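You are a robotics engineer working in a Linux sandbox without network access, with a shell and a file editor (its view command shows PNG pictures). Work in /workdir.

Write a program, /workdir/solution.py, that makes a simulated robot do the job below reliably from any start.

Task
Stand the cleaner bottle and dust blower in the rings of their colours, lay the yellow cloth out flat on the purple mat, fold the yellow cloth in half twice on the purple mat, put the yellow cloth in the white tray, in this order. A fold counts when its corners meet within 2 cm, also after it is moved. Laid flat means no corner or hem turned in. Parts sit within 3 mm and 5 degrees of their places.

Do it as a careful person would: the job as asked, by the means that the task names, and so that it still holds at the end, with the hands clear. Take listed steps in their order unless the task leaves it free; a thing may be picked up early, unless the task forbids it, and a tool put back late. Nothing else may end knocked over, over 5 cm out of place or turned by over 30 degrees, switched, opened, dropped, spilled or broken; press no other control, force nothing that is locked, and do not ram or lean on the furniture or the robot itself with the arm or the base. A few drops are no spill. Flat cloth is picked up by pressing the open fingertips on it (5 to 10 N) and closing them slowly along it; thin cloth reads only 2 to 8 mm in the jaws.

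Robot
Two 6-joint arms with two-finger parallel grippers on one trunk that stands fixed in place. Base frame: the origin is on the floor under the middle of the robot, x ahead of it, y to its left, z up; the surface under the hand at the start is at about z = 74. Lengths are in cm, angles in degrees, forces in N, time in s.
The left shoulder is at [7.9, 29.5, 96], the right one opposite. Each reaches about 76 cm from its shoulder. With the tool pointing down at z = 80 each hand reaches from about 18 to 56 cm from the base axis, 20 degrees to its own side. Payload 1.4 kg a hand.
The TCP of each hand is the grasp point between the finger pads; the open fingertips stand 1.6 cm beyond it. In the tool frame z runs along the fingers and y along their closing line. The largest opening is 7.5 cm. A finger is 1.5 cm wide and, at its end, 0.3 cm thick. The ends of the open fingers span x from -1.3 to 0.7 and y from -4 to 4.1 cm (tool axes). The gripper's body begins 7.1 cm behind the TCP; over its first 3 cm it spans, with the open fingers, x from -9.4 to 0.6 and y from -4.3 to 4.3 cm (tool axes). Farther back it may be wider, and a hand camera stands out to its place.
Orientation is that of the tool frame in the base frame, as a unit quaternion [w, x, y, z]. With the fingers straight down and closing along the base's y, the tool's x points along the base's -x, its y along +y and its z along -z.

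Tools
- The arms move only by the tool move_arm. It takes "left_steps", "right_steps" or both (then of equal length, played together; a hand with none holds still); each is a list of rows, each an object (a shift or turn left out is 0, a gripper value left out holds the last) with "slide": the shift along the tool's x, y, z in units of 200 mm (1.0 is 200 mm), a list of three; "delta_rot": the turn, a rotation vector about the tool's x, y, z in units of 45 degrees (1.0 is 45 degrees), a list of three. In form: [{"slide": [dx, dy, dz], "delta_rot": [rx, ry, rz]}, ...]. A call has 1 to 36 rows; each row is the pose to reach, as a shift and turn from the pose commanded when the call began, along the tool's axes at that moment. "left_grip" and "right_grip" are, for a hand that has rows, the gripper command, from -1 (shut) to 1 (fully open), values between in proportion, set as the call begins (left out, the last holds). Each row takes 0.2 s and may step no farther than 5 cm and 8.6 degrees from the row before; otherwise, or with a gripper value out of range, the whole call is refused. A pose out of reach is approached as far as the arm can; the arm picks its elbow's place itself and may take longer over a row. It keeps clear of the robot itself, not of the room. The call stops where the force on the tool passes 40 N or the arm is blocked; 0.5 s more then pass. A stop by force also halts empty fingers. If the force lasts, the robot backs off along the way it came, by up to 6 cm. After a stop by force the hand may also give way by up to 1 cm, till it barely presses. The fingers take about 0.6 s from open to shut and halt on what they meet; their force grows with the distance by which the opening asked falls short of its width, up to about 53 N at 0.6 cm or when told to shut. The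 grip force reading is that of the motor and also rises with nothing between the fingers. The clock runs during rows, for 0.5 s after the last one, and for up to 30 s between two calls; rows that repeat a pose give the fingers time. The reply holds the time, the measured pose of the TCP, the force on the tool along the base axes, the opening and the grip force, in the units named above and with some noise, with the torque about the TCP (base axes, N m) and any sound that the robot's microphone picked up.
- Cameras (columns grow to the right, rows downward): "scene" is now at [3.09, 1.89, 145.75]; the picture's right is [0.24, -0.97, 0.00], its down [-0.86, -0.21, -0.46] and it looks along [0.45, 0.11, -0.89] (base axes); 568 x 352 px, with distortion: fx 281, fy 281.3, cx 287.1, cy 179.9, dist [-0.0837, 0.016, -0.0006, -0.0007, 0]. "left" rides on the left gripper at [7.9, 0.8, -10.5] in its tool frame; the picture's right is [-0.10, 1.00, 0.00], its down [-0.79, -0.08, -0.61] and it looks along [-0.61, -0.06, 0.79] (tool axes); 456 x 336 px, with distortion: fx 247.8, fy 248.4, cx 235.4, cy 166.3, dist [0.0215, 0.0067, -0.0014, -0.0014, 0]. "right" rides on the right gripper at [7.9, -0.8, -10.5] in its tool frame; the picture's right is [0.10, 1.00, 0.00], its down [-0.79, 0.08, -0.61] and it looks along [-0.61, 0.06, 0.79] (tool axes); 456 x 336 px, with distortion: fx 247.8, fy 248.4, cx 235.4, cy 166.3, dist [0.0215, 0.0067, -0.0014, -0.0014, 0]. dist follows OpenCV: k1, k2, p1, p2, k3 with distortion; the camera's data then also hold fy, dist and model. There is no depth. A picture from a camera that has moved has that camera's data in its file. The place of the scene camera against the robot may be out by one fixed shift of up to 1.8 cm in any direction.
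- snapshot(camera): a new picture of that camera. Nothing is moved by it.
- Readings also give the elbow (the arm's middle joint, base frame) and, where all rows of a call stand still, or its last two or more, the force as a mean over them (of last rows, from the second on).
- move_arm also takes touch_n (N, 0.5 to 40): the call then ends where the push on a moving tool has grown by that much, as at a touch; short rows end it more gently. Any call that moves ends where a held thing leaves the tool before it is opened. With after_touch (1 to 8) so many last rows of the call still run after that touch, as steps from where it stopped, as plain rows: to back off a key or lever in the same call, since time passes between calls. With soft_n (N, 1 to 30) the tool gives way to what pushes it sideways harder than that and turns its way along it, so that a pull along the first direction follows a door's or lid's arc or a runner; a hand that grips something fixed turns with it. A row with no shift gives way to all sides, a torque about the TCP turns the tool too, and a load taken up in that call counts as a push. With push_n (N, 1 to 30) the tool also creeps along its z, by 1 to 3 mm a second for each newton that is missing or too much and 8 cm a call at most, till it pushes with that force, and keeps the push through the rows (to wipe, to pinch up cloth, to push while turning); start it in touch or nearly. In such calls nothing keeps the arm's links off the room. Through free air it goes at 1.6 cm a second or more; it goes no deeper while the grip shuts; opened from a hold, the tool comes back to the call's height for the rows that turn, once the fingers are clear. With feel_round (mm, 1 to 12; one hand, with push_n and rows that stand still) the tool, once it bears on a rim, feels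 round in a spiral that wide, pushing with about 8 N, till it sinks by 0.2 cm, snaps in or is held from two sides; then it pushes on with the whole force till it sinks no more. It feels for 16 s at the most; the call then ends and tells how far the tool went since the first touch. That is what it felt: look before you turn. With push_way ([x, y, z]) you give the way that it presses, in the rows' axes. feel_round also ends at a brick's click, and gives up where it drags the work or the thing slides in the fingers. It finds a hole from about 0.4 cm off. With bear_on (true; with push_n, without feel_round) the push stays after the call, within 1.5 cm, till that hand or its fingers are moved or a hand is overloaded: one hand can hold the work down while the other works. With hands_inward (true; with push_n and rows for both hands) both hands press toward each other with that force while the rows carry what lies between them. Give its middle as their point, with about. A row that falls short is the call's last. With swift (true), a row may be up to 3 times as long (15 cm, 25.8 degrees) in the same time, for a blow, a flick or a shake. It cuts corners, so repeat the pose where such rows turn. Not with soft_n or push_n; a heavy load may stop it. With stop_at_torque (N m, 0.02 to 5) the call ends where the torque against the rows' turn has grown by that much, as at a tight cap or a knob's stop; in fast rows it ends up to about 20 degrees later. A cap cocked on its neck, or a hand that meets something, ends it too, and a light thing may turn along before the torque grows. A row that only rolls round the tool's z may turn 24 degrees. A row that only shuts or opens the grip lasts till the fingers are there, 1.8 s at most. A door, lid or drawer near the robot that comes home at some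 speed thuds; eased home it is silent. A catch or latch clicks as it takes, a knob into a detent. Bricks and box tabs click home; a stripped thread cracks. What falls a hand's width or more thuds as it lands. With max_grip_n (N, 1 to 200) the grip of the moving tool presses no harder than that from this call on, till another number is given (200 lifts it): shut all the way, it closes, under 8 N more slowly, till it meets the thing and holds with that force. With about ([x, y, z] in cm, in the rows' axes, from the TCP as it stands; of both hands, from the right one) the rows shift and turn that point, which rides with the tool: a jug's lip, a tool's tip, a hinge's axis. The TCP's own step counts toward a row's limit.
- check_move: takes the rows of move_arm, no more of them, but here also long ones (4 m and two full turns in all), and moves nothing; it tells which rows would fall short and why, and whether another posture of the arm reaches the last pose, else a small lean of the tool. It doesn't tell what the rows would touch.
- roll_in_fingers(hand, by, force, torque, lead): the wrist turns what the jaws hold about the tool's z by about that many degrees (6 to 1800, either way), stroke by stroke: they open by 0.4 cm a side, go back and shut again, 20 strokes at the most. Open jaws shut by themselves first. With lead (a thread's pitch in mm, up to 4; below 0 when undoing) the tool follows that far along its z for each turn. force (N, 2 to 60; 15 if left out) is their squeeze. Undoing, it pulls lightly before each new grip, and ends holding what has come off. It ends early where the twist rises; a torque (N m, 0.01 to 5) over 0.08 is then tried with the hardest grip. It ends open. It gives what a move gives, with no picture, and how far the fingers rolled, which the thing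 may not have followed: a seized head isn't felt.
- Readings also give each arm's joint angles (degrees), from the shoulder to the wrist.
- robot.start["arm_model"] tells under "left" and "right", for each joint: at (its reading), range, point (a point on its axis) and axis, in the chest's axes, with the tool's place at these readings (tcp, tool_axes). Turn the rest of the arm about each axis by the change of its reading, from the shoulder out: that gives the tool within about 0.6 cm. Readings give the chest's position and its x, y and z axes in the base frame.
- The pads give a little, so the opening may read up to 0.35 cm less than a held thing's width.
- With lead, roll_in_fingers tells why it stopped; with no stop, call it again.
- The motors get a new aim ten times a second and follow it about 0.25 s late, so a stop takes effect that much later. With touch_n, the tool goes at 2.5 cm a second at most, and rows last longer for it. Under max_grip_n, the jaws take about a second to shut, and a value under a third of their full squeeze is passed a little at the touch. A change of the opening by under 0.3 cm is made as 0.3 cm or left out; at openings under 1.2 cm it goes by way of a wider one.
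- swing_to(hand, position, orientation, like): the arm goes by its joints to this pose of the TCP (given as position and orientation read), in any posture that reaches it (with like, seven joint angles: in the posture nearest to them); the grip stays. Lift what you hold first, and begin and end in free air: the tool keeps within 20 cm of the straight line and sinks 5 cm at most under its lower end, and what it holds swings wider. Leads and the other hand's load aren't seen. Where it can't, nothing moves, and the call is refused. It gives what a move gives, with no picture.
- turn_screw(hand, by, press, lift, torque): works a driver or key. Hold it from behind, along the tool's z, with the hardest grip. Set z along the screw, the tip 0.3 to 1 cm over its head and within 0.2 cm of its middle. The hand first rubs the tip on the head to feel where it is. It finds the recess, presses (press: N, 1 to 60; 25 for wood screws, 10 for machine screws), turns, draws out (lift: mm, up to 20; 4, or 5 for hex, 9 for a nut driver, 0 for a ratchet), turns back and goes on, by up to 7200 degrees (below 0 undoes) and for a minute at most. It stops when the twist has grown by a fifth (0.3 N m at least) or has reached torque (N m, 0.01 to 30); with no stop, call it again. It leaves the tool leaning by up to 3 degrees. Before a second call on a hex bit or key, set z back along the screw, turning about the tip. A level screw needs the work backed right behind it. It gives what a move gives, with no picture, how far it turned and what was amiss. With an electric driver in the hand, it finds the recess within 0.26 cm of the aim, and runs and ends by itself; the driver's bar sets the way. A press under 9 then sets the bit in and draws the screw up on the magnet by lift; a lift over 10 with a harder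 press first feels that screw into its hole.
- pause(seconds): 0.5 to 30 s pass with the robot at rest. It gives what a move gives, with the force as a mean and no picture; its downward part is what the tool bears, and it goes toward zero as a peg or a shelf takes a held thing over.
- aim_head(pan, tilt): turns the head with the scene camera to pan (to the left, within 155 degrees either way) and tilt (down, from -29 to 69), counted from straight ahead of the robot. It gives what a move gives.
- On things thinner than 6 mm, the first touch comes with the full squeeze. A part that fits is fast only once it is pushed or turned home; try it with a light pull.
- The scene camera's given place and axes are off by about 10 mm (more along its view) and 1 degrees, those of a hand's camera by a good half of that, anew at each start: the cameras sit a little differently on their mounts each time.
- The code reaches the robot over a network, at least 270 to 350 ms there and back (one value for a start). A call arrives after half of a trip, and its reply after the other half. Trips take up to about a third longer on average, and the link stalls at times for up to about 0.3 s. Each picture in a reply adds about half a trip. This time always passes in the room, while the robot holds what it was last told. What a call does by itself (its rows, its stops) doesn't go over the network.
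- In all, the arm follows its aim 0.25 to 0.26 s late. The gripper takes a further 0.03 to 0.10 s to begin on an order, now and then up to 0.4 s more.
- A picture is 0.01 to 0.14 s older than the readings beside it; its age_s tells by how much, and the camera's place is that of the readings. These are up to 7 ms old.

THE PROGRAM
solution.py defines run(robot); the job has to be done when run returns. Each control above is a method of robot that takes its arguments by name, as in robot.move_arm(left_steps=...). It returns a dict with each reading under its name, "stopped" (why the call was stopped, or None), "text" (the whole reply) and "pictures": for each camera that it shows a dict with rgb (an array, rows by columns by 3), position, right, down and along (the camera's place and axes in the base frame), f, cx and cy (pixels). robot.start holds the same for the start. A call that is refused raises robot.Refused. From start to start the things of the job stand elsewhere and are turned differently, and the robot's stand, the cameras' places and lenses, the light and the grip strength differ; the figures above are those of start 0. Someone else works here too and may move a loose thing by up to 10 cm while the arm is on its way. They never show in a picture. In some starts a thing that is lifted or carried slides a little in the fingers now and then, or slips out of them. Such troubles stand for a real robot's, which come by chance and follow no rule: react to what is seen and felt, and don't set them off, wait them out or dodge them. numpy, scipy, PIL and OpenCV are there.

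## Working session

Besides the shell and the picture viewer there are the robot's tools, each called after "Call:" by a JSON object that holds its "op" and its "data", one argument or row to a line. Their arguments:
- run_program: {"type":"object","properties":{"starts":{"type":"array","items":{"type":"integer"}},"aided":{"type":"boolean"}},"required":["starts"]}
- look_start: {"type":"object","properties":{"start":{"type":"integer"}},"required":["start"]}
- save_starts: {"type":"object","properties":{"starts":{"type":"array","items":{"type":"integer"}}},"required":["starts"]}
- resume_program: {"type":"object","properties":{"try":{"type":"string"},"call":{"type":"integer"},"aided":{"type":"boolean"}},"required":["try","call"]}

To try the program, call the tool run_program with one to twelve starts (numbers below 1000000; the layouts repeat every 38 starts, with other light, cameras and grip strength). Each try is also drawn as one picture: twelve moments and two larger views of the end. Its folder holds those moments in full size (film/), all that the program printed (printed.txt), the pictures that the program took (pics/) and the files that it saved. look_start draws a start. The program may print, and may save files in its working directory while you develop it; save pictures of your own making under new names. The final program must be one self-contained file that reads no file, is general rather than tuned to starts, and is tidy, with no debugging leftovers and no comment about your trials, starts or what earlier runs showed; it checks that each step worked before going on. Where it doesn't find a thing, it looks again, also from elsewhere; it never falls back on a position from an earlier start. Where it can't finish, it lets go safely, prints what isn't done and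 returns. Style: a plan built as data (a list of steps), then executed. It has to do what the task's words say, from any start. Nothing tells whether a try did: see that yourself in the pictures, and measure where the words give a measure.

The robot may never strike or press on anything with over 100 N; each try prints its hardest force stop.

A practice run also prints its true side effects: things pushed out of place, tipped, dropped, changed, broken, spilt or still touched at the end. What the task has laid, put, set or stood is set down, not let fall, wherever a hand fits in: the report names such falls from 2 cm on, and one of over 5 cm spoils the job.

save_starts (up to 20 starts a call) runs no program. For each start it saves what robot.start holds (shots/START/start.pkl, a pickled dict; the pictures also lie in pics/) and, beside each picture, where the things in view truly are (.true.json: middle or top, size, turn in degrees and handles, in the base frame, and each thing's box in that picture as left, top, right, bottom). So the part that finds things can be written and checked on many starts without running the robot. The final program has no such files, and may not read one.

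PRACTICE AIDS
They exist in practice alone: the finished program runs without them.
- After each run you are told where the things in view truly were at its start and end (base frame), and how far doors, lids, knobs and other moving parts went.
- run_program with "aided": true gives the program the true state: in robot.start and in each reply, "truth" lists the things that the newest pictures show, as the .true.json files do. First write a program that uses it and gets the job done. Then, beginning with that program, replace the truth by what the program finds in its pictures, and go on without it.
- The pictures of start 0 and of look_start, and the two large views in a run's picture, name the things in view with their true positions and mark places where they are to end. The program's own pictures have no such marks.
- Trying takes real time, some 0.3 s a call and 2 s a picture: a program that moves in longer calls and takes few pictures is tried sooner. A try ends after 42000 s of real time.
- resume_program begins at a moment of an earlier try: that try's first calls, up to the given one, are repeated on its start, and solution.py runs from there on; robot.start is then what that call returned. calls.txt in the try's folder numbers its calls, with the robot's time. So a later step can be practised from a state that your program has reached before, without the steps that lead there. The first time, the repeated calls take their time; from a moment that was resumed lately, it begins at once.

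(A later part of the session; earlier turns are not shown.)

```bash
cd /workdir && cat src/80_cloth.py
```

```text
# ---------------------------------------------------------------- handling the cloth

SIGN = {"left": 1, "right": -1}
PINCH = 4.0             # the opening from which the cloth is pinched up
EDGE_DEPTH = 1.45       # from an edge to the middle of a pinch that has one finger beyond it
HEM_DEPTH = 3.7         # from a hem to the middle of a pinch that has both fingers on the cloth
TIP_DEPTH = 2.8         # from a tip to the middle of a pinch that has both fingers on the cloth
INSET = 5.3             # along a hem, from its end to a pinch, so that the corner gets no crease
EMPTY = 0.08            # the opening under which the jaws hold nothing


class Draper:
    """Pinches up the cloth, carries it over the mat and lets go of it."""

    def __init__(self, worker):
        self.worker = worker
        self.rig, self.survey, self.arms = worker.rig, worker.survey, worker.arms
        self.held = set()

    def survey_bench(self):
        """Looks at the cloth and chooses the line along which it is laid: before the robot, on the mat, clear of the tray."""
        view = self.worker.overview()
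        self.worker.locate_tray(view)
        x, y = self.survey.to_mat(np.mean([arm.linkage.base for arm in self.arms.values()], 0))
        tray = self.survey.to_mat(self.worker.tray[0])[1] - TRAY[1] / 2
        middle = min(np.clip(y, -4.5, 2), tray - SIDE / 2 - 2)
        self.origin = np.array([x - 6, middle])
        self.near, self.wall, self.tray_side = -MAT[0] / 2 - self.origin[0], -52 - middle, tray - middle
        return Sheet(view, self.survey)

    def spot(self, ahead, aside):
        return self.survey.from_mat(self.origin + [ahead, aside])

    def on_bench(self, point):
        return self.survey.to_mat(point) - self.origin

    def on_mat(self, points):
        return bool(np.all(np.abs(self.survey.to_mat(points)) < MAT / 2))

    def above(self, point, height, axes):
        """Fingertips at a height over a point."""
        return at(point, self.worker.table + height), axes

    def tips(self, hand, ahead, aside, height, yaw, tilt=0.0):
        """Fingertips over a spot of the bench, tilted toward the robot; the yaw counts from its forward way, as far as the wrist turns."""
        spot = self.spot(ahead, aside)
        way = self.arms[hand].bearing_to(spot)
        axes = facing(way + np.clip(wrap(self.survey.mat_yaw + yaw - way), -105, 105), 8)
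        return self.above(spot, height, turn(at(heading(self.survey.mat_yaw + 90), 0) * tilt) @ axes)

    def touching(self, point, axes, height):
        """The tool's pose that has the fingertips at a height over a point."""
        return at(point, self.worker.table + height) - TIP * axes[:, 2], axes

    def place_of(self, hand):
        return self.worker.tips(hand)[0][:2]

    def fingertips(self, hand):
        position, axes = self.arms[hand].pose
        return position + TIP * axes[:, 2]

    def height(self, hand):
        return self.fingertips(hand)[2] - self.worker.table

    def sheet(self, camera="scene", height=0.2):
        return Sheet(self.survey.look(camera), self.survey, height)

    def postures(self, hand, point, ridge, lean=8, twists=(0, 15, -15, 30, -30), both_ways=True):
        """Ways to pinch at a point so that the pinched ridge runs along a way, the best first: merit and the tool's axes."""
        options = []
        for yaw in (0, 180)[:1 + both_ways]:
            for twist in twists:
                for tilt in {lean, -20, -8, 0, 16, 24, 31, 38, 44}:
                    axes = facing(bearing(ridge) + yaw + twist, tilt)
                    margin = self.worker.margin(hand, [self.touching(point, axes, height) for height in (0, 7)])
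                    options.append((min(margin, 1.5) - 0.03 * abs(twist) - 0.01 * abs(tilt - lean) - 0.001 * yaw, axes))
        return sorted(options, key=lambda option: -option[0])

    def pair_postures(self, points, ridges, **wishes):
        """Merit and axes of the best way for both hands to pinch at once."""
        options = [[(merit, axes, self.arms[hand].balls(self.touching(points[hand], axes, 0)))
                    for merit, axes in self.postures(hand, points[hand], ridges[hand], **wishes)[:14]] for hand in HANDS]
        pairs = [((a[0], b[0], min(room_between(a[2], b[2]) - ARMS_APART, 1.5)), a[1], b[1]) for a in options[0] for b in options[1]]
        merits, *axes = max(pairs, key=lambda pair: 2 * min(pair[0]) + sum(pair[0]))
        return min(merits), dict(zip(HANDS, axes))

    def hover(self, points, axes, height=6.0, opening=PINCH):
        """Brings the fingers over their points."""
        ways = {hand: self.worker.route(hand, self.touching(point, axes[hand], height)) for hand, point in points.items()}
        if not self.rig.move(ways, opening=opening, hold=1, max_grip_n=200):
            raise Setback("the hands do not get at the yellow cloth")

    def bear_down(self, hands, force, shifts=None, **options):
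        """Keeps the fingertips pressed on the table, at rest or while they slide."""
        down = unit(np.mean([self.arms[hand].told[1].T @ -UP for hand in hands], 0))
        self.rig.move({hand: shifted(self.arms[hand].goal, at(shifts[hand], 0) if shifts else 0) for hand in hands},
                      step=0.8, push_n=force, push_way=down.tolist(), **options)

    def settle(self, hands, force):
        """Lowers the fingertips till they bear on what is under them."""
        for _ in range(4):
            before = {hand: self.height(hand) for hand in hands}
            self.bear_down(hands, force, hold=3)
            if all(before[hand] - self.height(hand) < 0.3 for hand in hands):
                return

    def press(self, points, axes, force, stack=0.0):
        """Sets the fingertips down on the cloth."""
        for height, step in ((2.4, 2), (0.7, 0.8)):
            self.rig.move({hand: self.touching(points[hand], axes[hand], stack + height) for hand in points}, step=step, exact=True)
        self.settle(points, force)

    def slide(self, shifts, force=4):
        """Slides the pressed fingertips, and the top layer of the cloth with them; friction makes the arms trail their command."""
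        goals = {hand: self.fingertips(hand)[:2] + shift for hand, shift in shifts.items()}
        ways, lag = {hand: unit(shift) for hand, shift in shifts.items()}, 0.6
        for _ in range(4):
            shifts = {hand: goal - self.fingertips(hand)[:2] for hand, goal in goals.items()}
            shifts = {hand: shift + lag * ways[hand] for hand, shift in shifts.items() if shift @ ways[hand] > 0.2}
            if not shifts:
                return
            self.bear_down(shifts, force, shifts, hold=1)
            lag = 0.1

    def pinch(self, points, axes, forces=(7, 10)):
        """Presses the open fingertips on the cloth and closes them along it; where that leaves them empty, harder."""
        for force in forces:
            self.press(points, axes, force)
            self.bear_down(points, force, hold=7, opening=0)
            self.held.update(points)
            if not self.worker.sweep({hand: [self.above(self.place_of(hand), 1.8, axes[hand])] for hand in points}, step=1):
                self.rig.grip(points, 0)
            points = {hand: points[hand] for hand in points if self.arms[hand].gap < EMPTY}
            if not points:
                return
            self.held.difference_update(points)
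            self.rig.grip(points, PINCH + 1)
        raise Setback("the fingers came up empty")

    def pinch_tip(self, hand, sheet, index):
        """Pinches a tip of the outline after a look at it from close by."""
        tip, inward, _ = sheet.corner(index)
        axes = self.postures(hand, tip + TIP_DEPTH * inward, inward)[0][1]
        self.hover({hand: tip + TIP_DEPTH * inward}, {hand: axes})
        sheet = self.sheet(hand)
        tip, inward, _ = sheet.corner(sheet.extreme(-inward, tip))
        self.pinch({hand: tip + TIP_DEPTH * inward}, {hand: axes})

    @staticmethod
    def hem_grips(corners, hems):
        """Where the hands pinch a hem that runs anticlockwise from the left one's corner, and the ways along it."""
        ridges = {"left": hems["left"][0], "right": hems["right"][1]}
        return {hand: corners[hand] + INSET * ridges[hand] + SIGN[hand] * HEM_DEPTH * left_of(ridges[hand]) for hand in HANDS}, ridges

    def carry(self, ways, **options):
        if not self.worker.sweep(ways, **options) or any(self.arms[hand].gap < EMPTY for hand in self.held):
            raise Setback("the yellow cloth did not come along")

    def rise(self, hands, height=8.0):
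        self.held.difference_update(hands)
        self.worker.sweep({hand: [shifted(self.worker.tips(hand), up * UP) for up in (1.5, height)] for hand in hands})

    def lower(self, hands, height):
        self.worker.sweep({hand: [self.above(self.place_of(hand), height, self.worker.tips(hand)[1])] for hand in hands},
                          step=0.6, exact=True)

    def release(self, *hands):
        """Sets the fingertips on the table and opens them there, which spreads the pinched ridge."""
        self.lower(hands, -0.2)
        self.rig.grip(hands, PINCH)
        self.rise(hands)

    def put_down(self):
        """Lays down whatever the hands still hold, and gets them clear of it."""
        holding = [hand for hand in HANDS if hand in self.held and self.arms[hand].gap >= EMPTY]
        for hand in HANDS:
            if hand not in holding and length(self.arms[hand].pose[0] - self.worker.parked(hand)[0]) > 2:
                self.rig.grip([hand], PINCH)
                self.rise([hand], max(2, 10 - self.height(hand)))
                self.worker.park(hand)
        if holding:
            middle = self.on_bench(np.mean([self.place_of(hand) for hand in holding], 0))
            shift = self.spot(*np.clip(middle, (32, self.wall + 28), (52, self.tray_side - 18))) - self.spot(*middle)
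            self.worker.sweep({hand: [self.above(self.place_of(hand) + shift, height, self.worker.tips(hand)[1])
                                      for height in (max(self.height(hand), 7), 2)] for hand in holding})
            self.release(*holding)
        self.held.clear()

    def apart(self):
        return length(self.place_of("left") - self.place_of("right"))

    def carry_pair(self, stations, **options):
        """Carries the cloth between both hands; a station gives ahead, aside, height, their distance, their yaw inward and maybe a tilt."""
        self.carry({hand: [self.tips(hand, ahead, aside + sign * span / 2, height, -sign * yaw, *tilt)
                           for ahead, aside, height, span, yaw, *tilt in stations] for hand, sign in SIGN.items()}, **options)

    def middle(self):
        return self.on_bench((self.place_of("left") + self.place_of("right")) / 2)


class Spreader(Draper):
    """Lays the cloth out flat."""

    def trail(self):
        """Lets the cloth hang from the right hand and trails it over the bench; a corner ends farthest from the hand."""
        start = np.array([38.0, min(self.tray_side - 11, 17)])
        way = heading(-math.degrees(math.asin(min((start[1] - self.wall - 11) / 54, 1))))
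        start[0] -= 14 * way[0]
        lifted = (self.on_bench(self.place_of("right")) + start) / 2
        self.carry({"right": [self.tips("right", *lifted, 36, 30), self.tips("right", *start, 52, 60)]}, step=2.8, hold=4)
        self.carry({"right": [self.tips("right", *(start + far * way), height, yaw)
                              for far, height, yaw in ((1, 47, 60), (38, 8, 50), (54, 3, 45))]})

    def fetch(self, sheet, index):
        """Lifts the cloth with the left hand and lays it where the right one gets at it."""
        self.pinch_tip("left", sheet, index)
        here = self.on_bench(self.place_of("left"))
        self.carry({"left": [self.tips("left", *here, 20, -20), self.tips("left", 34, min(here[1], 12), 46, -30),
                             self.tips("left", 34, 6, 30, -30), self.tips("left", 36, -10, 3, -40)]})
        self.release("left")

    def reachable_tips(self, hand, sheet):
        return [index for index in sheet.tips() if self.postures(hand, *sheet.corner(index)[:2])[0][0] > 0.6]

    def lay_forward(self, span):
        """Hangs the cloth up near the robot and lays it down away from it: its free hem ends near and clean."""
        near, aside = max(self.near + 2, 25), min(self.tray_side - 12 - span / 2, 0)
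        half_way = (self.middle() + [near + 6, aside]) / 2
        self.carry_pair([(*half_way, 18, min(span, self.apart()) - 1, 45), (near + 3, aside, 39, span - 0.5, 45),
                         (near, aside, 37, span, 45)], hold=4)
        self.carry_pair([(near, aside, 34, span, 45), (near + 27, aside, 7, span, 30), (62, aside, 2, span, 10),
                         (63, aside, 1.5, span - 0.6, 10)])
        self.release(*HANDS)

    def lay_backward(self, span):
        """Hangs the cloth up far from the robot, lays it down toward it with the held hem tilted ahead, and strokes that out."""
        end = max(self.near + 11, 35.5)
        half_way = (self.middle() + [58, 0]) / 2
        self.carry_pair([(*half_way, 20, span - 0.3, 90), (60, 0, 37, span, 90), (68, 0, 37, span, 90)], hold=4)
        self.carry_pair([(67, 0, 32, span, 90), (end + 7, 0, 7, span, 90, 30), (end, 0, 3.5, span, 90, 30)])
        self.carry_pair([(end + 1, 0, 1, span - 0.3, 90, 30), (end + 1.3, 0, 0.6, span - 0.3, 90)], step=0.8, exact=True)
        self.bear_down(HANDS, 5, hold=3)
        self.bear_down(HANDS, 5, hold=5, opening=PINCH + 0.6)
        self.slide({hand: self.spot(-4.5, 0.6 * sign) - self.spot(0, 0) for hand, sign in SIGN.items()})
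        self.rise(HANDS)

    def open_out(self, sheet, attempt):
        """Gets a corner of the heap into the right hand, a shoulder into the left one, and lays the cloth down by them."""
        tips = self.reachable_tips("right", sheet)
        if not tips:
            tips = self.reachable_tips("left", sheet)
            if not tips:
                raise Setback("no hand gets at the yellow cloth")
            return self.fetch(sheet, tips[attempt % len(tips)])
        index = tips[attempt % len(tips)]
        for last in (False, True):
            self.pinch_tip("right", sheet, index)
            self.trail()
            sheet, held = self.sheet(), self.place_of("right")
            distances = length(sheet.points - held)
            index = distances.argmax()
            if last or distances[index] > DIAGONAL - 9:
                break
            self.release("right")
        options = []
        for side in (1, -1):
            way = side * left_of(unit(sheet.points[index] - held))
            shoulder = sheet.points[np.where((distances > 25) & (distances < SIDE), sheet.points @ way, -np.inf).argmax()]
            along = unit(held - shoulder)
            point = shoulder - 2.4 * way + 1.5 * along
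            merit, axes = self.postures("left", point, along)[0]
            options.append((min((shoulder - held) @ way, 10) + 3 * merit, point, axes))
        _, point, axes = max(options, key=lambda option: option[0])
        self.hover({"left": point}, {"left": axes})
        self.pinch({"left": point}, {"left": axes})
        self.lay_forward(self.apart())

    def hems_of(self, sheet):
        """Stretches of the outline that may be whole hems, the cleanest first: their flaw and the indices of their ends."""
        tips, found = sheet.tips(), []
        for first in tips:
            for last in tips:
                span = length(sheet.points[first] - sheet.points[last])
                if 24 < span < SIDE + 2 and sheet.bulge(first, last) < 6:
                    angles = sum(max(abs(sheet.corner(index)[2] - 95) - 15, 0) for index in (first, last))
                    found.append((max(SIDE - 2 - span, 0) + max(sheet.bulge(first, last) - 1.6, 0) + angles / 10, first, last))
        return sorted(found)

    def lay_by_clean_hem(self, sheet):
        """Lays the cloth down by a clean hem, if there is one that the hands get at."""
        for flaw, *ends in self.hems_of(sheet):
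            corners = dict(zip(HANDS, sheet.points[ends]))
            hems = {hand: sheet.hems(index, 8) for hand, index in zip(HANDS, ends)}
            if flaw >= 1:
                break
            points, ridges = self.hem_grips(corners, hems)
            merit, axes = self.pair_postures(points, ridges, twists=(0, 12, -12), both_ways=False)
            if merit > 0:
                self.hover(points, axes, 4)
                self.pinch(points, axes)
                self.lay_backward(min(self.apart() + 1.5, SIDE - 2 * INSET + 0.3))
                return True
        return False

    def lay_by_tips(self, sheet):
        """Lays the cloth down by the best two neighbouring tips that the hands get at."""
        options = []
        for flaw, *ends in self.hems_of(sheet)[:5]:
            ends.sort(key=lambda index: -self.on_bench(sheet.points[index])[1])
            tips, ridges, _ = (dict(zip(HANDS, values)) for values in zip(*map(sheet.corner, ends)))
            merit, axes = self.pair_postures({hand: tips[hand] + TIP_DEPTH * ridges[hand] for hand in HANDS}, ridges,
                                             twists=(0, 25, -25, 50, -50, 75, -75))
            if merit > -1:
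                options.append((flaw - 2 * merit, tips, ridges, axes))
        if not options:
            return False
        _, tips, ridges, axes = min(options, key=lambda option: option[0])
        points = {}
        for hand in HANDS:
            self.hover({hand: tips[hand] + TIP_DEPTH * ridges[hand]}, axes)
            close = self.sheet(hand)
            points[hand] = close.points[close.extreme(-ridges[hand], tips[hand])] + TIP_DEPTH * ridges[hand]
        self.pinch(points, axes)
        self.lay_forward(min(self.apart() + 1, SIDE - 1.4 * TIP_DEPTH))
        return True

    def is_flat(self, sheet):
        """Whether the cloth lies flat on the mat, where it can be folded."""
        quad = Quad(sheet, self.survey.mat_yaw)
        ahead, aside = self.on_bench(quad.middle)
        return (quad.measures(SIDE, SIDE, 1.1) and quad.ragged < 1.0 and quad.blunt < 1.3 and self.on_mat(quad.corners) and
                40 < ahead < 51 and abs(aside) < 4 and abs(wrap(bearing(quad.ahead) - self.survey.mat_yaw)) < 12)

    def spread(self):
        heaps = 0
        for _ in range(14):
            try:
                sheet = self.survey_bench()
                if self.is_flat(sheet):
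                    return
                if not (sheet.share > 0.6 and (self.lay_by_clean_hem(sheet) or self.lay_by_tips(sheet))):
                    heaps += 1
                    self.open_out(sheet, heaps - 1)
            except Setback:
                self.put_down()
        raise Trouble("the yellow cloth does not lie flat")
```

```bash
cd /workdir && cat src/85_fold.py src/90_plan.py; cat dev/w.py dev/e53.py dev/e54.py
```

```text
HALF = SIDE / 2 - 0.3       # the width of a folded half
OVERHANG = 2.6              # how far the upper half of the first fold is laid beyond the lower one, to be drawn back
FIRST_WAY = 45              # the first fold is laid askew, so that both arms get at the line of the second
SECOND_WAY = 145            # the way in which the second fold is laid
GATHER = 4.5                # the opening from which a fold's line is pinched up
FIRM = 10                   # the push that keeps both fingertips from slipping on the cloth


class Folder(Draper):
    """Folds the flat cloth twice and draws it into the tray."""

    def lying(self, way, depth, width, leeway, what):
        """The edges of the cloth, if it lies on the mat with these measures along a way and across it."""
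        quad = Quad(self.survey_bench(), self.survey.mat_yaw + way)
        if not (quad.measures(depth, width, leeway) and quad.ragged < leeway + 0.3 and self.on_mat(quad.corners)):
            raise Setback(f"the yellow cloth does not lie {what} on the mat")
        return quad

    @staticmethod
    def stations(grip, middle, ahead, end, way, tilt):
        """Fingertips on the way that lifts a fold's line, turns it and lays it down at an end, the hems trailing."""
        (point, axes), rows = grip, []
        point = point + 0.1 * unit(point - middle)
        hung = end - 22 * way
        for place, height, turned, tilted in ((middle, 10, 0, 0), ((2 * middle + hung) / 3, 18, 0.3, 0), (hung, 21.5, 1, 0),
                                              (end - 21 * way, 17, 1, 0.3), (end - 8.5 * way, 5, 1, 1), (end - way, 2, 1, 1),
                                              (end, 1.5, 1, 1)):
            spin = turn(UP * turned * wrap(bearing(way) - bearing(ahead)))
            rows.append((place + spin[:2, :2] @ (point - middle), height, turn(at(left_of(way), 0) * tilt * tilted) @ spin @ axes))
        return rows

    def fold(self, ahead, end, way, tilt):
        """Lifts the cloth by the line that both hands hold; the half that lay ahead of it comes to lie underneath."""
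        middle = np.mean([self.place_of(hand) for hand in HANDS], 0)
        ways = {hand: [self.above(*row) for row in self.stations((self.place_of(hand), self.worker.tips(hand)[1]), middle, ahead, end, way, tilt)]
                for hand in HANDS}
        self.carry({hand: rows[:3] for hand, rows in ways.items()}, step=2, hold=2)
        self.carry({hand: rows[3:] for hand, rows in ways.items()}, step=1.6, hold=1)
        self.rig.grip(HANDS, 3)
        self.worker.sweep({hand: [shifted(rows[-1], at(way * tilt / 10, 2))] for hand, rows in ways.items()}, step=1.5)
        self.rise(HANDS)

    def match(self, quad):
        """Draws the overhanging upper half back, watching both ends of its hem, till the lower hem stands out a little."""
        way = quad.ahead
        ends = {hand: quad.corners[k] - 3 * SIGN[hand] * quad.left for hand, k in (("left", 3), ("right", 0))}
        points = {hand: ends[hand] + 13.5 * way - 2 * sign * quad.left for hand, sign in SIGN.items()}
        axes = {hand: self.worker.reaching(hand, self.above(points[hand] + 4 * way, 0, facing(bearing(-quad.left), 8)))[1] for hand in HANDS}
        self.hover(points, axes, 3.5, opening=0)
        self.press(points, axes, 4, 0.3)
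        trace, past = {hand: [] for hand in HANDS}, {}
        for _ in range(22):
            sheet = self.sheet(height=0.3)
            for hand in HANDS:
                trace[hand].append((self.fingertips(hand)[:2] @ way, sheet.edge_offset(ends[hand], way, 8)))
                drawn, followed = (trace[hand] - np.array(trace[hand][0])).T
                lag = drawn - followed
                past[hand] = lag[-1] - (np.median(lag[followed < followed[-1] - 0.4]) if followed[-1] > 0.6 else 0)
            dbg('   pull', *['%s %.2f %.2f past %.2f' % (h, *(trace[h][-1] - np.array(trace[h][0])), past[h]) for h in HANDS], gaps_text(1, way))
            if min(past.values()) > 0.55:
                break
            self.bear_down(HANDS, 4, {hand: 0.4 * way * (past[hand] <= 0.55) for hand in HANDS}, hold=1)
        self.rise(HANDS, 5)

    def fold_once(self):
        """Lifts the cloth by its middle line, lays it down folded and matches its hems."""
        quad = self.lying(0, SIDE, SIDE, 1.6, "flat")
        points = {"left": quad.corners[2:].mean(0) - 1.5 * quad.left, "right": quad.corners[:2].mean(0) + 1.5 * quad.left}
        points = {hand: point + OVERHANG / 2 * quad.ahead for hand, point in points.items()}
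        way = heading(self.survey.mat_yaw + FIRST_WAY)
        end = self.spot(max(42, self.near + 19.5), 0) + (HALF / 2 - 1.5) * way

        axes = {hand: facing(bearing(-sign * quad.left), 8) for hand, sign in SIGN.items()}
        self.hover(points, axes, 4, GATHER)
        self.pinch(points, axes, (FIRM, FIRM))
        self.fold(quad.ahead, end, way, 0)
        self.match(self.lying(FIRST_WAY, HALF + OVERHANG / 2, SIDE, 3.5, "folded"))
        self.lying(FIRST_WAY, HALF, SIDE, 1.7, "folded")

    def edge_near(self, hand, place, inward, axes):
        """The point of an edge that a hand finds near a place when it hovers there."""
        self.hover({hand: place}, {hand: axes}, 4, GATHER)
        sheet = self.sheet(hand, 0.15)
        return place + inward * np.mean([sheet.edge_offset(place + aside * left_of(inward), inward, 2.5) for aside in (-4, 4)])

    def pinch_layers(self, hand, place, inward, axes, depths):
        """Pinches both layers of the strip with the fingertips' lowest corners just inside of its edge."""
        edge = self.edge_near(hand, place, inward, axes)
        corner = 0.7 * np.sign(-axes[2, 0]) * axes[:2, 0]
        for depth in depths:
            self.press({hand: edge + depth * inward - corner}, {hand: axes}, FIRM, 0.3)
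            self.bear_down([hand], FIRM, hold=7, opening=0)
            if self.arms[hand].gap >= EMPTY:
                return self.held.add(hand)
            self.worker.sweep({hand: [self.above(self.place_of(hand) - inward, 2, axes)]})
            self.rig.grip([hand], GATHER)
        raise Setback("the fingers came up empty")

    def fold_twice(self):
        """Pinches the strip across its middle, at the lower hem that stands out and at the fold, and lays it down by that line."""
        quad = self.lying(FIRST_WAY, HALF, SIDE, 1.7, "folded")
        yaw = bearing(quad.ahead)
        self.pinch_layers("right", quad.corners[[0, 3]].mean(0), quad.ahead, facing(yaw, 25), (0.3, 0.6))
        self.pinch_layers("left", quad.corners[1:3].mean(0), -quad.ahead, facing(yaw, -20), (0.6, 1.2))
        self.fold(quad.left, self.spot(41, 4), heading(self.survey.mat_yaw + SECOND_WAY), 30)
        self.lying(SECOND_WAY, HALF, HALF, 2.2, "folded twice")

    def in_compartment(self):
        """Whether the folded cloth lies in the tray's large compartment."""
        middle, yaw = self.worker.in_tray(CLOTH_SPOT), self.worker.tray[1]
        quad = Quad(Sheet(self.worker.overview(), self.survey, TRAY_FLOOR + 0.4), yaw)
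        inside = np.abs((quad.corners - middle[:2]) @ turn([0, 0, yaw])[:2, :2]).max() < COMPARTMENT / 2 + 0.5
        return inside and quad.measures(HALF, HALF, 2.8)

    def pinch_left_edge(self, place, along, lean):
        """Pinches all layers of an edge that has the cloth on its right."""
        inward = -left_of(along)
        axes = self.postures("left", place + EDGE_DEPTH * inward, along, lean, twists=(0,), both_ways=False)[0][1]
        self.hover({"left": place + EDGE_DEPTH * inward}, {"left": axes})
        place = place + (EDGE_DEPTH - 0.15 + self.sheet("left", 0.3).edge_offset(place, inward, 2.5)) * inward
        self.pinch({"left": place}, {"left": axes}, (7,))
        return place, axes

    def draw_into_tray(self):
        """Draws the cloth by its last fold over the tray's rim, so that its layers stay together."""
        worker, quad = self.worker, self.lying(SECOND_WAY, HALF, HALF, 2.2, "folded twice")
        place, axes = self.pinch_left_edge(quad.corners[2:].mean(0), quad.ahead, 10)
        way = [(worker.in_tray((CLOTH_SPOT[0], aside), height), facing(worker.tray[1], 10))
               for aside, height in ((-20, 6), (-15, 8), (-3, 8), (3, 5), (7.6, 2.6), (8.4, 1.8))]
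        ahead = [tips for tips in way if (tips[0][:2] - place) @ quad.left > 3]
        self.carry({"left": [self.above(place + quad.left, 2, axes)] + ahead}, step=1.5, hold=1)
        self.rig.grip(["left"], 3)
        self.rise(["left"], 10)
        if not self.in_compartment():
            raise Setback("the yellow cloth does not lie folded in the tray")


# ---------------------------------------------------------------- the plan

# What is to be done, by whom and how, and how many steps to go back after a setback.
Step = collections.namedtuple("Step", "words hand act arguments back")
PLAN = [Step("stand the cleaner bottle in the blue ring", Stander, Stander.stand, (BOTTLE,), 0),
        Step("stand the dust blower in the red ring", Stander, Stander.stand, (BLOWER,), 0),
        Step("lay the yellow cloth flat on the mat", Spreader, Spreader.spread, (), 0),
        Step("fold the yellow cloth in half", Folder, Folder.fold_once, (), 1),
        Step("fold the yellow cloth in half again", Folder, Folder.fold_twice, (), 2),
        Step("put the yellow cloth in the tray", Folder, Folder.draw_into_tray, (), 3)]
SETBACKS = 4


def run(robot):
    worker = Worker(robot)
    crafts = {kind: kind(worker) for kind in (Stander, Spreader, Folder)}
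    done, setbacks = 0, 0
    try:
        worker.calibrate()
        while done < len(PLAN):
            step = PLAN[done]
            try:
                getattr(crafts[step.hand], step.act.__name__)(*step.arguments)
                done += 1
            except Setback as setback:
                crafts[step.hand].put_down()
                setbacks += 1
                if setbacks > SETBACKS:
                    raise Trouble(setback)
                done -= step.back
    except (Trouble, robot.Refused) as trouble:
        print(f"Stopped: {trouble}. Not done: {'; '.join(step.words for step in PLAN[done:])}.")
    worker.park()


def _carry(s, r, ways, **k):
    peek('carry'); dbg('   carried', corner_list(s), [s.arms[h].gap for h in HANDS])
    if k.get('hold') == 1:
        for h in HANDS: peek('laid', h)
after(Folder, 'carry', _carry)
def _press(s, r, points, axes, force, stack=0):
    if len(points) == 1:
        for h in points: peek('down', h); dbg('   down', h, (s.fingertips(h)[:2] - points[h]).round(2), 'h %.2f' % s.height(h))
after(Folder, 'press', _press)
after(Folder, 'pinch_layers', lambda s, r, h, *a: (peek('shut', h), peek('shut'), dbg('   shut', s.arms[h].gap, gaps_text(1))))
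def scoop(d, q, tilt=55, opening=3.5, slide=3.8, force=3, side=1):
    w, h = d.worker, 'left'; way = q.ahead; edge = q.corners[1:3].mean(0)
    axes = turn(at(left_of(way), 0) * tilt) @ facing(bearing(way) - 90 * side, 0)
    low = axes[:, 1] * -np.sign(axes[2, 1]) * (opening / 2 + 0.3)
    pose = lambda p, z: (d.touching(p, axes, z)[0] - low, axes)
    dbg('margin', w.margin(h, [pose(edge + 1.5 * way, 0)]))
    w.travel(h, pose(edge + 2 * way, 4), opening=opening, hold=1, max_grip_n=200); peek('over', h)
    d.rig.move({h: pose(edge + 1.5 * way, 0.8)}, step=1, exact=True); d.settle([h], force); peek('down', h)
    dbg('low tip', (d.fingertips(h) + low - at(edge, w.table)).round(2))
    for k in range(2):
        d.slide({h: -slide / 2 * way}, force); peek('slid', h); peek('slid'); dbg('low tip %.2f' % ((d.fingertips(h) + low)[:2] - edge).dot(way), corner_list(d))
    d.rig.grip([h], 0); peek('shut', h); peek('shut'); dbg('gap', d.arms[h].gap, gaps_text(2)); return axes
OVERHANG = 0
def match(self, quad):
    way = quad.ahead; C = corners_now(self)
    ends = {hand: quad.corners[k] - 3 * SIGN[hand] * quad.left for hand, k in (("left", 3), ("right", 0))}
    points = {hand: ends[hand] + 13.5 * way - 2 * sign * quad.left for hand, sign in SIGN.items()}
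    axes = {hand: self.worker.reaching(hand, self.above(points[hand] + 4 * way, 0, facing(bearing(-quad.left), 8)))[1] for hand in HANDS}
    self.hover(points, axes, 3.5, opening=0); self.press(points, axes, 4, 0.3); p0 = {h: self.fingertips(h)[:2] for h in HANDS}
    for _ in range(16):
        C = corners_now(self); past = {'left': (C[0, :2] - C[1, :2]) @ way, 'right': (C[3, :2] - C[2, :2]) @ way}
        dbg('   pull', *['%s %.2f past %.2f' % (h, (self.fingertips(h)[:2] - p0[h]) @ way, past[h]) for h in HANDS], gaps_text(1, way))
        if min(past.values()) > 0.55: break
        self.bear_down(HANDS, 4, {hand: 0.4 * way * (past[hand] <= 0.55) for hand in HANDS}, hold=1)
    self.rise(HANDS, 5)
Folder.match = match
def go(robot):
    w = resumed(robot, '018_start0/stood'); d = Folder(w)
    d.fold_once(); d.fold_twice()
run = guarded(go)
def go(robot):
    w = resumed(robot, '018_start0/stood'); d = Folder(w)
    q = d.lying(SECOND_WAY, HALF, HALF, 2.2, "folded twice"); dbg(corner_list(d))
    axes = scoop(d, q)
    w.sweep({'left': [shifted(w.tips('left'), 3 * UP)]}); peek('up', 'left'); dbg('gap', d.arms['left'].gap)
run = guarded(go)
```

```bash
cd /workdir && cat dev/hooks.py dev/x.py dev/b.sh; cat dev/e30.py; cat dev/mock.py; sed -n 1,40p dev/y.py
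```

```text
import pickle, time, sys, os
TAGS = []; TAG = [None]; WORK = []
LOG = []
OUT = open('dbg.txt', 'w')
np.set_printoptions(suppress=True, linewidth=220, precision=2)
def dbg(*a): print('[%d]' % len(LOG), *a, file=OUT, flush=True)
_call = Rig.call
def _logged(self, name, **kw):
    t0 = time.time()
    r = _call(self, name, **kw)
    LOG.append((name, {k: (v if not k.endswith('_steps') else len(v)) for k, v in kw.items()}, {k: v for k, v in r.items() if k != 'text'}, time.time() - t0))
    if name == 'snapshot':
        f = sys._getframe(1); names = []
        while f and len(names) < 1:
            if f.f_code.co_name not in ('look', 'sheet', 'overview', 'g', 'call', '<lambda>'): names.append(f.f_code.co_name)
            f = f.f_back
        TAGS.append((TAG[0] or names[0], len(LOG))); TAG[0] = None
        c = next((t for t in r.get('truth', []) if 'cloth' in t['name']), None)
        if c and kw['camera'] == 'scene' and WORK and WORK[0].tray and WORK[1:]: dbg('  <%s>' % TAGS[-1][0], cloth_text(c))
    for k, v in r.items():
        if 'out of reach' in k: dbg('   REACH', k[:10], v[:120])
    if r.get('stopped') and not (kw.get('touch_n') and 'as much as was asked' in r['stopped']): dbg('   STOPPED', r['stopped'][:150])
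    return r
Rig.call = _logged
def truth(robot, key, top=False):
    for r in [l[2] for l in LOG[::-1]] + [robot.start]:
        for t in r.get('truth', []):
            if key in t['name'] and ('top' in t) == top: return t
def dump(robot, extra=None):
    pickle.dump(dict(start=robot.start, log=LOG, extra=extra), open('log.pkl', 'wb'))
def short(v):
    if isinstance(v, Shape): return v.name
    if isinstance(v, View): return '<%s>' % getattr(v, 'name', '')
    if isinstance(v, np.ndarray):
        if v.shape == (3, 3): return 'R(z=%s)' % v[:, 2].round(2)
        return str(v.round(2)) if v.size < 13 else '<%s>' % (v.shape,)
    if isinstance(v, (tuple, list)): return '(' + ', '.join(short(x) for x in v[:6]) + ')'
    if isinstance(v, dict): return '{' + ', '.join(f'{short(k)}: {short(x)}' for k, x in v.items()) + '}'
    if isinstance(v, (float, np.floating)): return '%.2f' % v
    return str(v)[:40]
def trace(cls, *names, args=False):
    for name in names:
        def make(f, name):
            def g(self, *a, **k):
                t0 = time.process_time(); r = f(self, *a, **k)
                dbg(name, short(a) if args else '', '->', short(r), '(%.1fs)' % (time.process_time() - t0) if time.process_time() - t0 > 1 else ''); return r
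            return g
        setattr(cls, name, make(getattr(cls, name), name))
def save_state(w, name):
    sv = w.survey
    pickle.dump(dict(state=sv.state, prior=sv.prior, mounts=sv.mounts, tray=w.tray, poses={t.name: p for t, p in w.poses.items()}, told={h: a.told for h, a in w.arms.items()},
                     start={k: v for k, v in w.rig.robot.start.items() if k in ('arm_model', 'chest position')}, call=len(LOG)), open(name + '.pkl', 'wb'))
    dbg('saved', name)
def load_state(robot, path):
    S = pickle.load(open('/workdir/runs/' + path + '.pkl', 'rb'))
    robot.start.update(S['start'])
    w = Worker(robot); sv = w.survey; sv.state, sv.prior, sv.mounts, w.tray = S['state'], S['prior'], S['mounts'], S['tray']
    for t in RINGS:
        if t.name in S['poses']: w.poses[t] = S['poses'][t.name]
    for h, a in w.arms.items(): a.offsets = sv.state[sv.PARTS[h]][:6]; a.told = S['told'][h]
    return w
def now(): return next((l[2]['t'] for l in LOG[::-1] if 't' in l[2]), 0)
def own(C):
    w = WORK[0]; tm = truth(w.rig.robot, 'mat', True); C = np.array(C, float)
    return at(w.survey.from_mat((C[:, :2] - tm['top'][:2]) @ turn([0, 0, 45 * round(w.survey.mat_yaw / 45)])[:2, :2]), C[:, 2] - 74) if tm else C
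def cloth_text(c):
    C = own(c['own_corners'])
    return 't=%.0f open %.2f top %.1f ' % (now(), c['lies_open'], c['top_z'] - 74) + ' '.join('(%.1f %.1f %.1f)' % tuple(p) for p in C) + ' sides ' + str(length(C - np.roll(C, -1, 0)).round(1))
def peek(tag, cam='scene'):
    TAG[0] = tag; return WORK[0].survey.look(cam)
def after(cls, name, f):
    old = getattr(cls, name)
    def g(self, *a, **k):
        r = old(self, *a, **k); f(self, r, *a, **k); return r
    setattr(cls, name, g)
def before(cls, name, f):
    old = getattr(cls, name)
    def g(self, *a, **k):
        f(self, *a, **k); return old(self, *a, **k)
    setattr(cls, name, g)
def start_number(): return int(os.getcwd().split('start')[-1])
def watch_margin(w, ways, **k):
    for h, way in ways.items():
        rows = in_steps([w.tips(h)], zip(way), 4, 20); m = [w.margin(h, [w.reaching(h, r[0])]) for r in rows]
        if min(m) < 0.3: dbg('   margin', h, '%.1f' % min(m), 'at', rows[int(np.argmin(m))][0][0])
before(Worker, 'sweep', watch_margin)
import traceback
def true_cloth():
    c = next((t for t in LOG[-1][2].get('truth', []) if 'cloth' in t['name']), None)
    return (own(c['own_corners']), c) if c else (None, None)
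def gaps_text(kind, way=None):
    C, c = true_cloth()
    if C is None: return ''
    C = C @ turn([0, 0, bearing(way) if way is not None else WORK[0].survey.mat_yaw + (FIRST_WAY if kind == 1 else SECOND_WAY - 90)])
    D = length(C[:, None] - C[None])
    if kind == 1:
        pairs = min((((0, 1), (2, 3)), ((0, 3), (1, 2))), key=lambda p: max(D[q] for q in p))
        out = []
        for a, b in sorted(pairs, key=lambda q: -C[q[0], 1]):
            if C[a, 2] < C[b, 2]: a, b = b, a
            out.append('%.2f (%.1f %.1f %.1f)' % (D[a, b], *(C[a] - C[b])))
        return 'max %.2f  L %s R %s' % (max(D[q] for q in pairs), *out)
    m = C.mean(0) * [1, 1, 0]
    return 'max %.2f ' % D.max() + ' '.join('(%.1f %.1f %.1f)' % tuple(p - m) for p in C[np.argsort(-C[:, 2])])
def quad_text(s, q):
    t = 'sides %s ragged %.1f blunt %.1f mid %s yaw %.0f' % (q.sides.round(1), q.ragged, q.blunt, s.on_bench(q.middle).round(1), bearing(q.ahead) - s.survey.mat_yaw)
    return t
_sb = Setback.__init__
def _setback(self, *a):
    f = sys._getframe(1); names = []
    while f and len(names) < 4: names.append(f.f_code.co_name); f = f.f_back
    dbg('  !! SETBACK', *a, '<'.join(names)); Exception.__init__(self, *a)
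Setback.__init__ = _setback
def _init(s, r, robot):
    if not WORK: WORK.append(s)
after(Worker, '__init__', _init)
def _stood(s, r, thing):
    dbg('== stood', thing.name, 't=%.0f' % now())
    if thing is BLOWER: WORK.append(1); save_state(s.worker, 'stood')
after(Stander, 'stand', _stood)
def announce(cls, *names):
    for n in names: before(cls, n, lambda s, *a, n=n, **k: dbg('-- %s' % n, short([x for x in a if isinstance(x, (float, int, str))]), 't=%.0f' % now()))
announce(Spreader, 'trail', 'fetch', 'lay_forward', 'lay_backward', 'open_out')
announce(Draper, 'put_down')
announce(Folder, 'fold_once', 'fold_twice', 'draw_into_tray')
after(Draper, 'pinch', lambda s, r, points, axes, *a, **k: dbg('   pinched', ' '.join('%s %s yaw %.0f lean %.0f gap %.2f' % (h, s.on_bench(p).round(1), wrap(bearing(axes[h][:2, 1]) - 90), math.degrees(math.acos(min(1, -axes[h][2, 2]))), s.arms[h].gap) for h, p in points.items())))
def _flat(s, r, sheet):
    q = Quad(sheet, s.survey.mat_yaw); dbg('   flat?', r, 'share %.2f' % sheet.share, quad_text(s, q))
    if r: dbg('== FLAT t=%.0f' % now(), cloth_text(true_cloth()[1]) if true_cloth()[1] else ''); save_state(s.worker, 'flat')
after(Spreader, 'is_flat', _flat)
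after(Spreader, 'hems_of', lambda s, r, sheet: dbg('   hems', ' '.join('%.1f:%s-%s' % (f, s.on_bench(sheet.points[a]).round(), s.on_bench(sheet.points[b]).round()) for f, a, b in r[:3])))
_lying = Folder.lying
def lying(s, way, depth, width, leeway, what):
    caller = sys._getframe(1).f_code.co_name
    TAG[0] = what.replace(' ', '_'); sb = s.survey_bench
    def spy():
        sheet = sb(); dbg('   lying', what, quad_text(s, Quad(sheet, s.survey.mat_yaw + way)))
        if (caller, what) == ('fold_once', 'folded'): dbg('== FOLD1' if leeway < 3 else '== rough1', gaps_text(1))
        if (caller, what) == ('fold_twice', 'folded twice'): dbg('== FOLD2' if leeway < 3 else '== rough2', gaps_text(2))
        return sheet
    s.survey_bench = spy
    try: return _lying(s, way, depth, width, leeway, what)
    finally: del s.survey_bench
Folder.lying = lying
after(Folder, 'in_compartment', lambda s, r: dbg('== TRAY', r, gaps_text(2), 't=%.0f' % now()))
def _corner(s, r, place, hems, reach, on_mat=False):
    C, c = true_cloth()
    if C is not None:
        k = length(C[:, :2] - r).argmin(); dbg('   corner', LOG[-1][1].get('camera'), 'guess off', (place - C[k, :2]).round(1), 'seen off', (r - C[k, :2]).round(2), 'z %.1f' % C[k, 2])
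after(Sheet, 'corner_near', _corner)
PEEKS = [True]
def ends_text(s, hand, along):
    C = true_cloth()[0]
    if C is None: return ''
    D = length(C[:, :2] - s.fingertips(hand)[:2]); side = (C[:, :2] - s.fingertips(hand)[:2]) @ along
    return '%s gap %.2f +%s -%s' % (hand, s.arms[hand].gap, D[side > 0].round(1), D[side < 0].round(1))
def _fold(s, ahead, end, way, tilt):
    if PEEKS: peek('pinched'); dbg('   held', *[ends_text(s, h, ahead) for h in HANDS])
before(Folder, 'fold', _fold)
def resumed(robot, state):
    w = load_state(robot, state); WORK.append(1)
    for a in w.arms.values(): a.told = a.read; a.adrift = True
    w.rig.move({h: a.goal for h, a in w.arms.items()})
    return w
def run_number(): return int(os.getcwd().split('/')[-1].split('_')[0])
whole = run
def guarded(f):
    def run(robot):
        try: f(robot)
        except (Trouble, Setback) as e: dbg('TROUBLE', e); peek('trouble')
        except Exception: dbg('CRASH', traceback.format_exc())
        finally: dbg('== END t=%.0f' % now()); dump(robot, TAGS)
    return run


#!/bin/bash
cd /workdir; cat src/*.py dev/hooks.py dev/x.py dev/y.py ${2:+dev/$2.py} dev/$1.py > solution.py; python -m py_compile solution.py && echo built
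run = guarded(whole)
# kinematic stand-in for the robot with a painted cloth: finds crashes and tight spots in the cloth steps
exec(open('/workdir/dev/lib.py').read())
class Mock:
    class Refused(Exception): pass
    def __init__(s,n):
        s.start,s.T=start(n); s.pose={h:Arm(h,s.start).read for h in HANDS}; s.gap={h:7.5 for h in HANDS}; s.t=0; s.poly=None
        s.mount={}
        for h in HANDS:
            v=View(s.start['pictures'][h]); s.mount[h]=((v.position-s.pose[h][0])@s.pose[h][1], s.pose[h][1].T@v.axes)
    def reply(s):
        r={'stopped':None,'t':s.t}
        for h in HANDS:
            x,y,z,w=Rotation.from_matrix(s.pose[h][1]).as_quat(); r.update({h+'_position':s.pose[h][0],h+'_orientation':[w,x,y,z],h+'_finger_gap':s.gap[h],h+'_ft_force':[0,0,0]})
        return r
    def move_arm(s,**k):
        w=s.w; rows={}
        for h in HANDS:
            if h+'_steps' in k:
                p,a=w.arms[h].told; rows[h]=[(p+a@np.array(r.get('slide',[0,0,0]))*20,a@turn(np.array(r.get('delta_rot',[0,0,0]))*45)) for r in k[h+'_steps']]
                if h+'_grip' in k: s.gap[h]=max(.25,(k[h+'_grip']+1)*3.75)
        n=len(next(iter(rows.values()))); s.t+=n*.2+.9
        import sys; f=sys._getframe(1); names=[]
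        while f: names.append(f.f_code.co_name); f=f.f_back
        name='<'.join(x for x in names if x not in('call','move','sweep','carry','<module>','travel','run_all'))
        worst={}
        for i in range(n):
            for h in rows: s.pose[h]=rows[h][i]
            room=room_between(*[w.arms[h].balls(s.pose[h]) for h in HANDS]); worst['room']=min(worst.get('room',(99,)),(room-4,i))
            for h in rows:
                b=hand_balls(s.gap[h]); pts=s.pose[h][0]+b[:,:3]@s.pose[h][1].T
                worst[h+' free']=min(worst.get(h+' free',(99,)),((w.free_space(pts,None)-b[:,3]).min()-1,i))
                worst[h+' table']=min(worst.get(h+' table',(99,)),((pts[:,2]-74-b[:,3])[b[:,2]<-3].min(),i))
                worst[h+' slack']=min(worst.get(h+' slack',(99,)),(w.arms[h].slack(s.pose[h])/4-.5,i))
        bad={k:'%.1f@%d/%d'%(v[0],v[1],n) for k,v in worst.items() if v[0]<0}
        if bad: print('    ',name,bad)
        if 'push_n' in k:
            for h in rows: p,a=s.pose[h]; s.pose[h]=at(p,74-TIP*a[2,2]),a
        return s.reply()
    def aim_head(s,**k): return s.reply()
    def snapshot(s,camera):
        pic=dict(s.start['pictures'][camera])
        if camera in HANDS:
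            p,a=s.pose[camera]; pos,ax=p+a@s.mount[camera][0],a@s.mount[camera][1]
        else: pos=np.array(pic['position']); ax=turn([0,0,bearing(s.w.survey.from_mat([0,3]))])@turn([0,60,0])@np.array([[0,0,1],[-1,0,0],[0,-1,0.]])
        pic.update(position=pos,right=ax[:,0],down=ax[:,1],along=ax[:,2]); v=View(pic)
        im=np.zeros(pic['rgb'].shape,np.uint8); im[:]=(100,60,170)
        P=s.poly() if callable(s.poly) else s.poly
        P=np.vstack([np.linspace(a,b,30) for a,b in zip(P,np.roll(P,-1,0))]); P=at(P,74.2); P=P[(P-pos)@ax[:,2]>3]
        cv2.fillPoly(im,[np.round(v.project(P)*8).astype(np.int32)],(200,160,20),cv2.LINE_AA,3); pic['rgb']=im
        return dict(s.reply(),pictures={camera:pic})
def run_all(n):
    r=Mock(n); w=r.w=Worker(r); T=r.T; yaw=-45 if n==14 else 0
    w.survey.state[33:36]=*T['mat_top']['top'][:2],yaw
    tr=T.get('tray') or T.get('tray_top'); w.tray=(np.array((tr.get('centre') or tr['top'])[:2]),yaw); w.locate_tray=lambda v:True
    for t in RINGS: w.poses[t]=w.in_tray(RING_SPOTS[t]),np.eye(3)
    print('start',n,'mat',w.survey.mat_middle,'tray',w.survey.to_mat(w.tray[0]))
    for h in HANDS: r.pose[h]=w.parked(h); w.arms[h].take(r.reply()); w.arms[h].told=w.arms[h].read
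    d=Spreader(w); f=Folder(w); r.poly=np.array([[30,-10],[40,-10],[40,0],[30,0.]]); d.survey_bench()
    box=lambda x0,x1,y0,y1: np.array([d.spot(*p) for p in ((x0,y0),(x1,y0),(x1,y1),(x0,y1))])
    def step(name,fn):
        try: t=r.t; fn(); print('  ',name,'ok %.0fs'%(r.t-t))
        except Setback as e: print('  ',name,'SETBACK',e); d.put_down(); f.put_down()
    def hook(obj,name,poly):
        old=getattr(obj,name)
        def g(*a,**k): x=old(*a,**k); r.poly=poly; return x
        setattr(obj,name,g)
    r.poly=np.array([w.survey.from_mat(p) for p in ((-20,-42),(-3,-40),(0,-28),(-18,-26))])
    hook(d,'trail',np.array([d.spot(*p) for p in ((39,-38),(49,-10),(40,6),(31,-10))]))
    step('open_out',lambda:d.open_out(d.survey_bench(),0))
    for rot in (0,-25):
        r.poly=(box(33,66,-17.5,17.5)-d.spot(48,0))@turn([0,0,rot])[:2,:2].T+d.spot(48,0)
        step('clean %d'%rot,lambda:d.lay_by_clean_hem(d.survey_bench()) or print('   no clean hem'))
    step('tips',lambda:d.lay_by_tips(d.survey_bench()) or print('   no tips'))
    r.poly=box(27.5,62.9,-17.7,17.7); print('   flat',d.is_flat(d.survey_bench()))
    hook(f,'pinch_hem',box(32,52,-17.7,17.7)); hook(f,'pat',box(34.6,52,-17.7,17.7)); step('fold1',f.fold_away); del f.pat
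    hook(f,'pinch_left_edge',box(34.6,52,-11,10)); hook(f,'pat',box(34.6,52,-11,6.4)); step('fold2',f.fold_across); del f.pinch_left_edge
    hook(f,'pinch_left_edge',np.array([w.in_tray(np.array(CLOTH_SPOT)+p)[:2] for p in ((-8.7,-8.7),(8.7,-8.7),(8.7,8.7),(-8.7,8.7))])); step('tray',f.draw_into_tray)
    step('fetch',lambda:d.open_out(d.survey_bench(),0))
    w.park()
for n in sys.argv[1:]: run_all(int(n))
def corners_now(d, tag='c'):
    peek(tag); return true_cloth()[0]
def true_quad(d):
    C = corners_now(d)[:, :2]; m = C.mean(0)
    return C[[np.argmax((C - m) @ heading(a)) for a in (-135, -45, 45, 135)]]
def mid_fold(d, P, way=-1, inset=1.5, lean=8, lift=20.5, end=None, drag=4, opening=4.5, force=10):
    "P: near right, far right, far left, near left"
    mids = {'right': P[:2].mean(0), 'left': P[2:].mean(0)}; left = unit(mids['left'] - mids['right'])
    points = {h: mids[h] - s * inset * left for h, s in SIGN.items()}
    axes = {h: facing(bearing(-s * left), lean) for h, s in SIGN.items()}
    d.rig.move({h: d.worker.route(h, d.touching(points[h], axes[h], 5)) for h in HANDS}, opening=opening, hold=1, max_grip_n=200)
    d.rig.move({h: d.touching(points[h], axes[h], 0.8) for h in HANDS}, step=1.2, exact=True); d.settle(HANDS, force)
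    d.bear_down(HANDS, force, hold=7, opening=0); d.held.update(HANDS); Q = true_quad(d)
    dbg('pinch', *['%s gap %.2f far-near %.2f' % (h, d.arms[h].gap, length(Q[b] - d.arms[h].pose[0][:2]) - length(Q[a] - d.arms[h].pose[0][:2])) for h, a, b in (('left', 3, 2), ('right', 0, 1))])
    span = d.apart(); x0, y0 = d.on_bench((d.place_of("left") + d.place_of("right")) / 2)
    def st(*S): return {h: [d.above(d.spot(x, y + s * (span + e) / 2), z, facing(d.survey.mat_yaw - 90 * s, lean)) for x, y, z, e in S] for h, s in SIGN.items()}
    end = end or (33 if way < 0 else 50); top = end - way * (17.7 + drag)
    d.carry(st((x0, y0, 10, 0), ((x0 + top) / 2, 0, lift, 0.2), (top - 2 * way, 0, lift, 0.2)), step=2, hold=2)
    dbg('hanging', corners_now(d, 'hang').round(1).tolist())
    d.carry(st((top, 0, 17, 0.2), (top + way * 13, 0, 5, 0.2), (end - way, 0, 2, 0.2), (end, 0, 1.5, 0)), step=1.6, hold=1)
    corners_now(d, 'laid'); dbg('laid', gaps_text(1))
    d.rig.grip(HANDS, 3); d.rise(HANDS); d.worker.park(); corners_now(d, 'fold1'); dbg('== FOLD1', gaps_text(1))
def probe(d, h, p, axes, opening, force, tag, lift=5, back=True, **kw):
    w = d.worker
    w.travel(h, d.touching(p, axes, 5), opening=opening, hold=1, max_grip_n=200)
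    d.rig.move({h: d.touching(p, axes, 1.0)}, step=1.2, exact=True); d.settle([h], force); h0 = d.height(h)
    d.bear_down([h], force, hold=8, opening=0, **kw); g0 = d.arms[h].gap
    w.sweep({h: [d.above(d.place_of(h), lift, axes)]}, step=1.5)
    peek(tag); dbg('>>', tag, 'opening', opening, 'force', force, 'h %.2f' % h0, 'gap', g0, d.arms[h].gap)
    if back:
        d.lower([h], 0.2); d.bear_down([h], 5, hold=5, opening=opening); d.rise([h], 6)
def pre_ridge(d, h, p, yaw, opening, lean=10):
    axes = facing(yaw, lean); w = d.worker
    w.travel(h, d.touching(p, axes, 5), opening=opening, hold=1, max_grip_n=200)
    d.rig.move({h: d.touching(p, axes, 0.9)}, step=1.2, exact=True); d.settle([h], 6)
    d.bear_down([h], 6, hold=8, opening=0); dbg('ridge gap', d.arms[h].gap)
    w.sweep({h: [d.above(d.place_of(h), 1.0, axes)]}, step=1); d.rig.grip([h], 3); d.rise([h], 7)
def hem_pairs(d):
    C = corners_now(d)[:, :2]; k = min(((0, 1, 2, 3), (0, 3, 1, 2)), key=lambda p: length(C[p[0]] - C[p[1]]))
    return sorted([C[list(k[:2])].mean(0), C[list(k[2:])].mean(0)], key=lambda p: -p[1])
```

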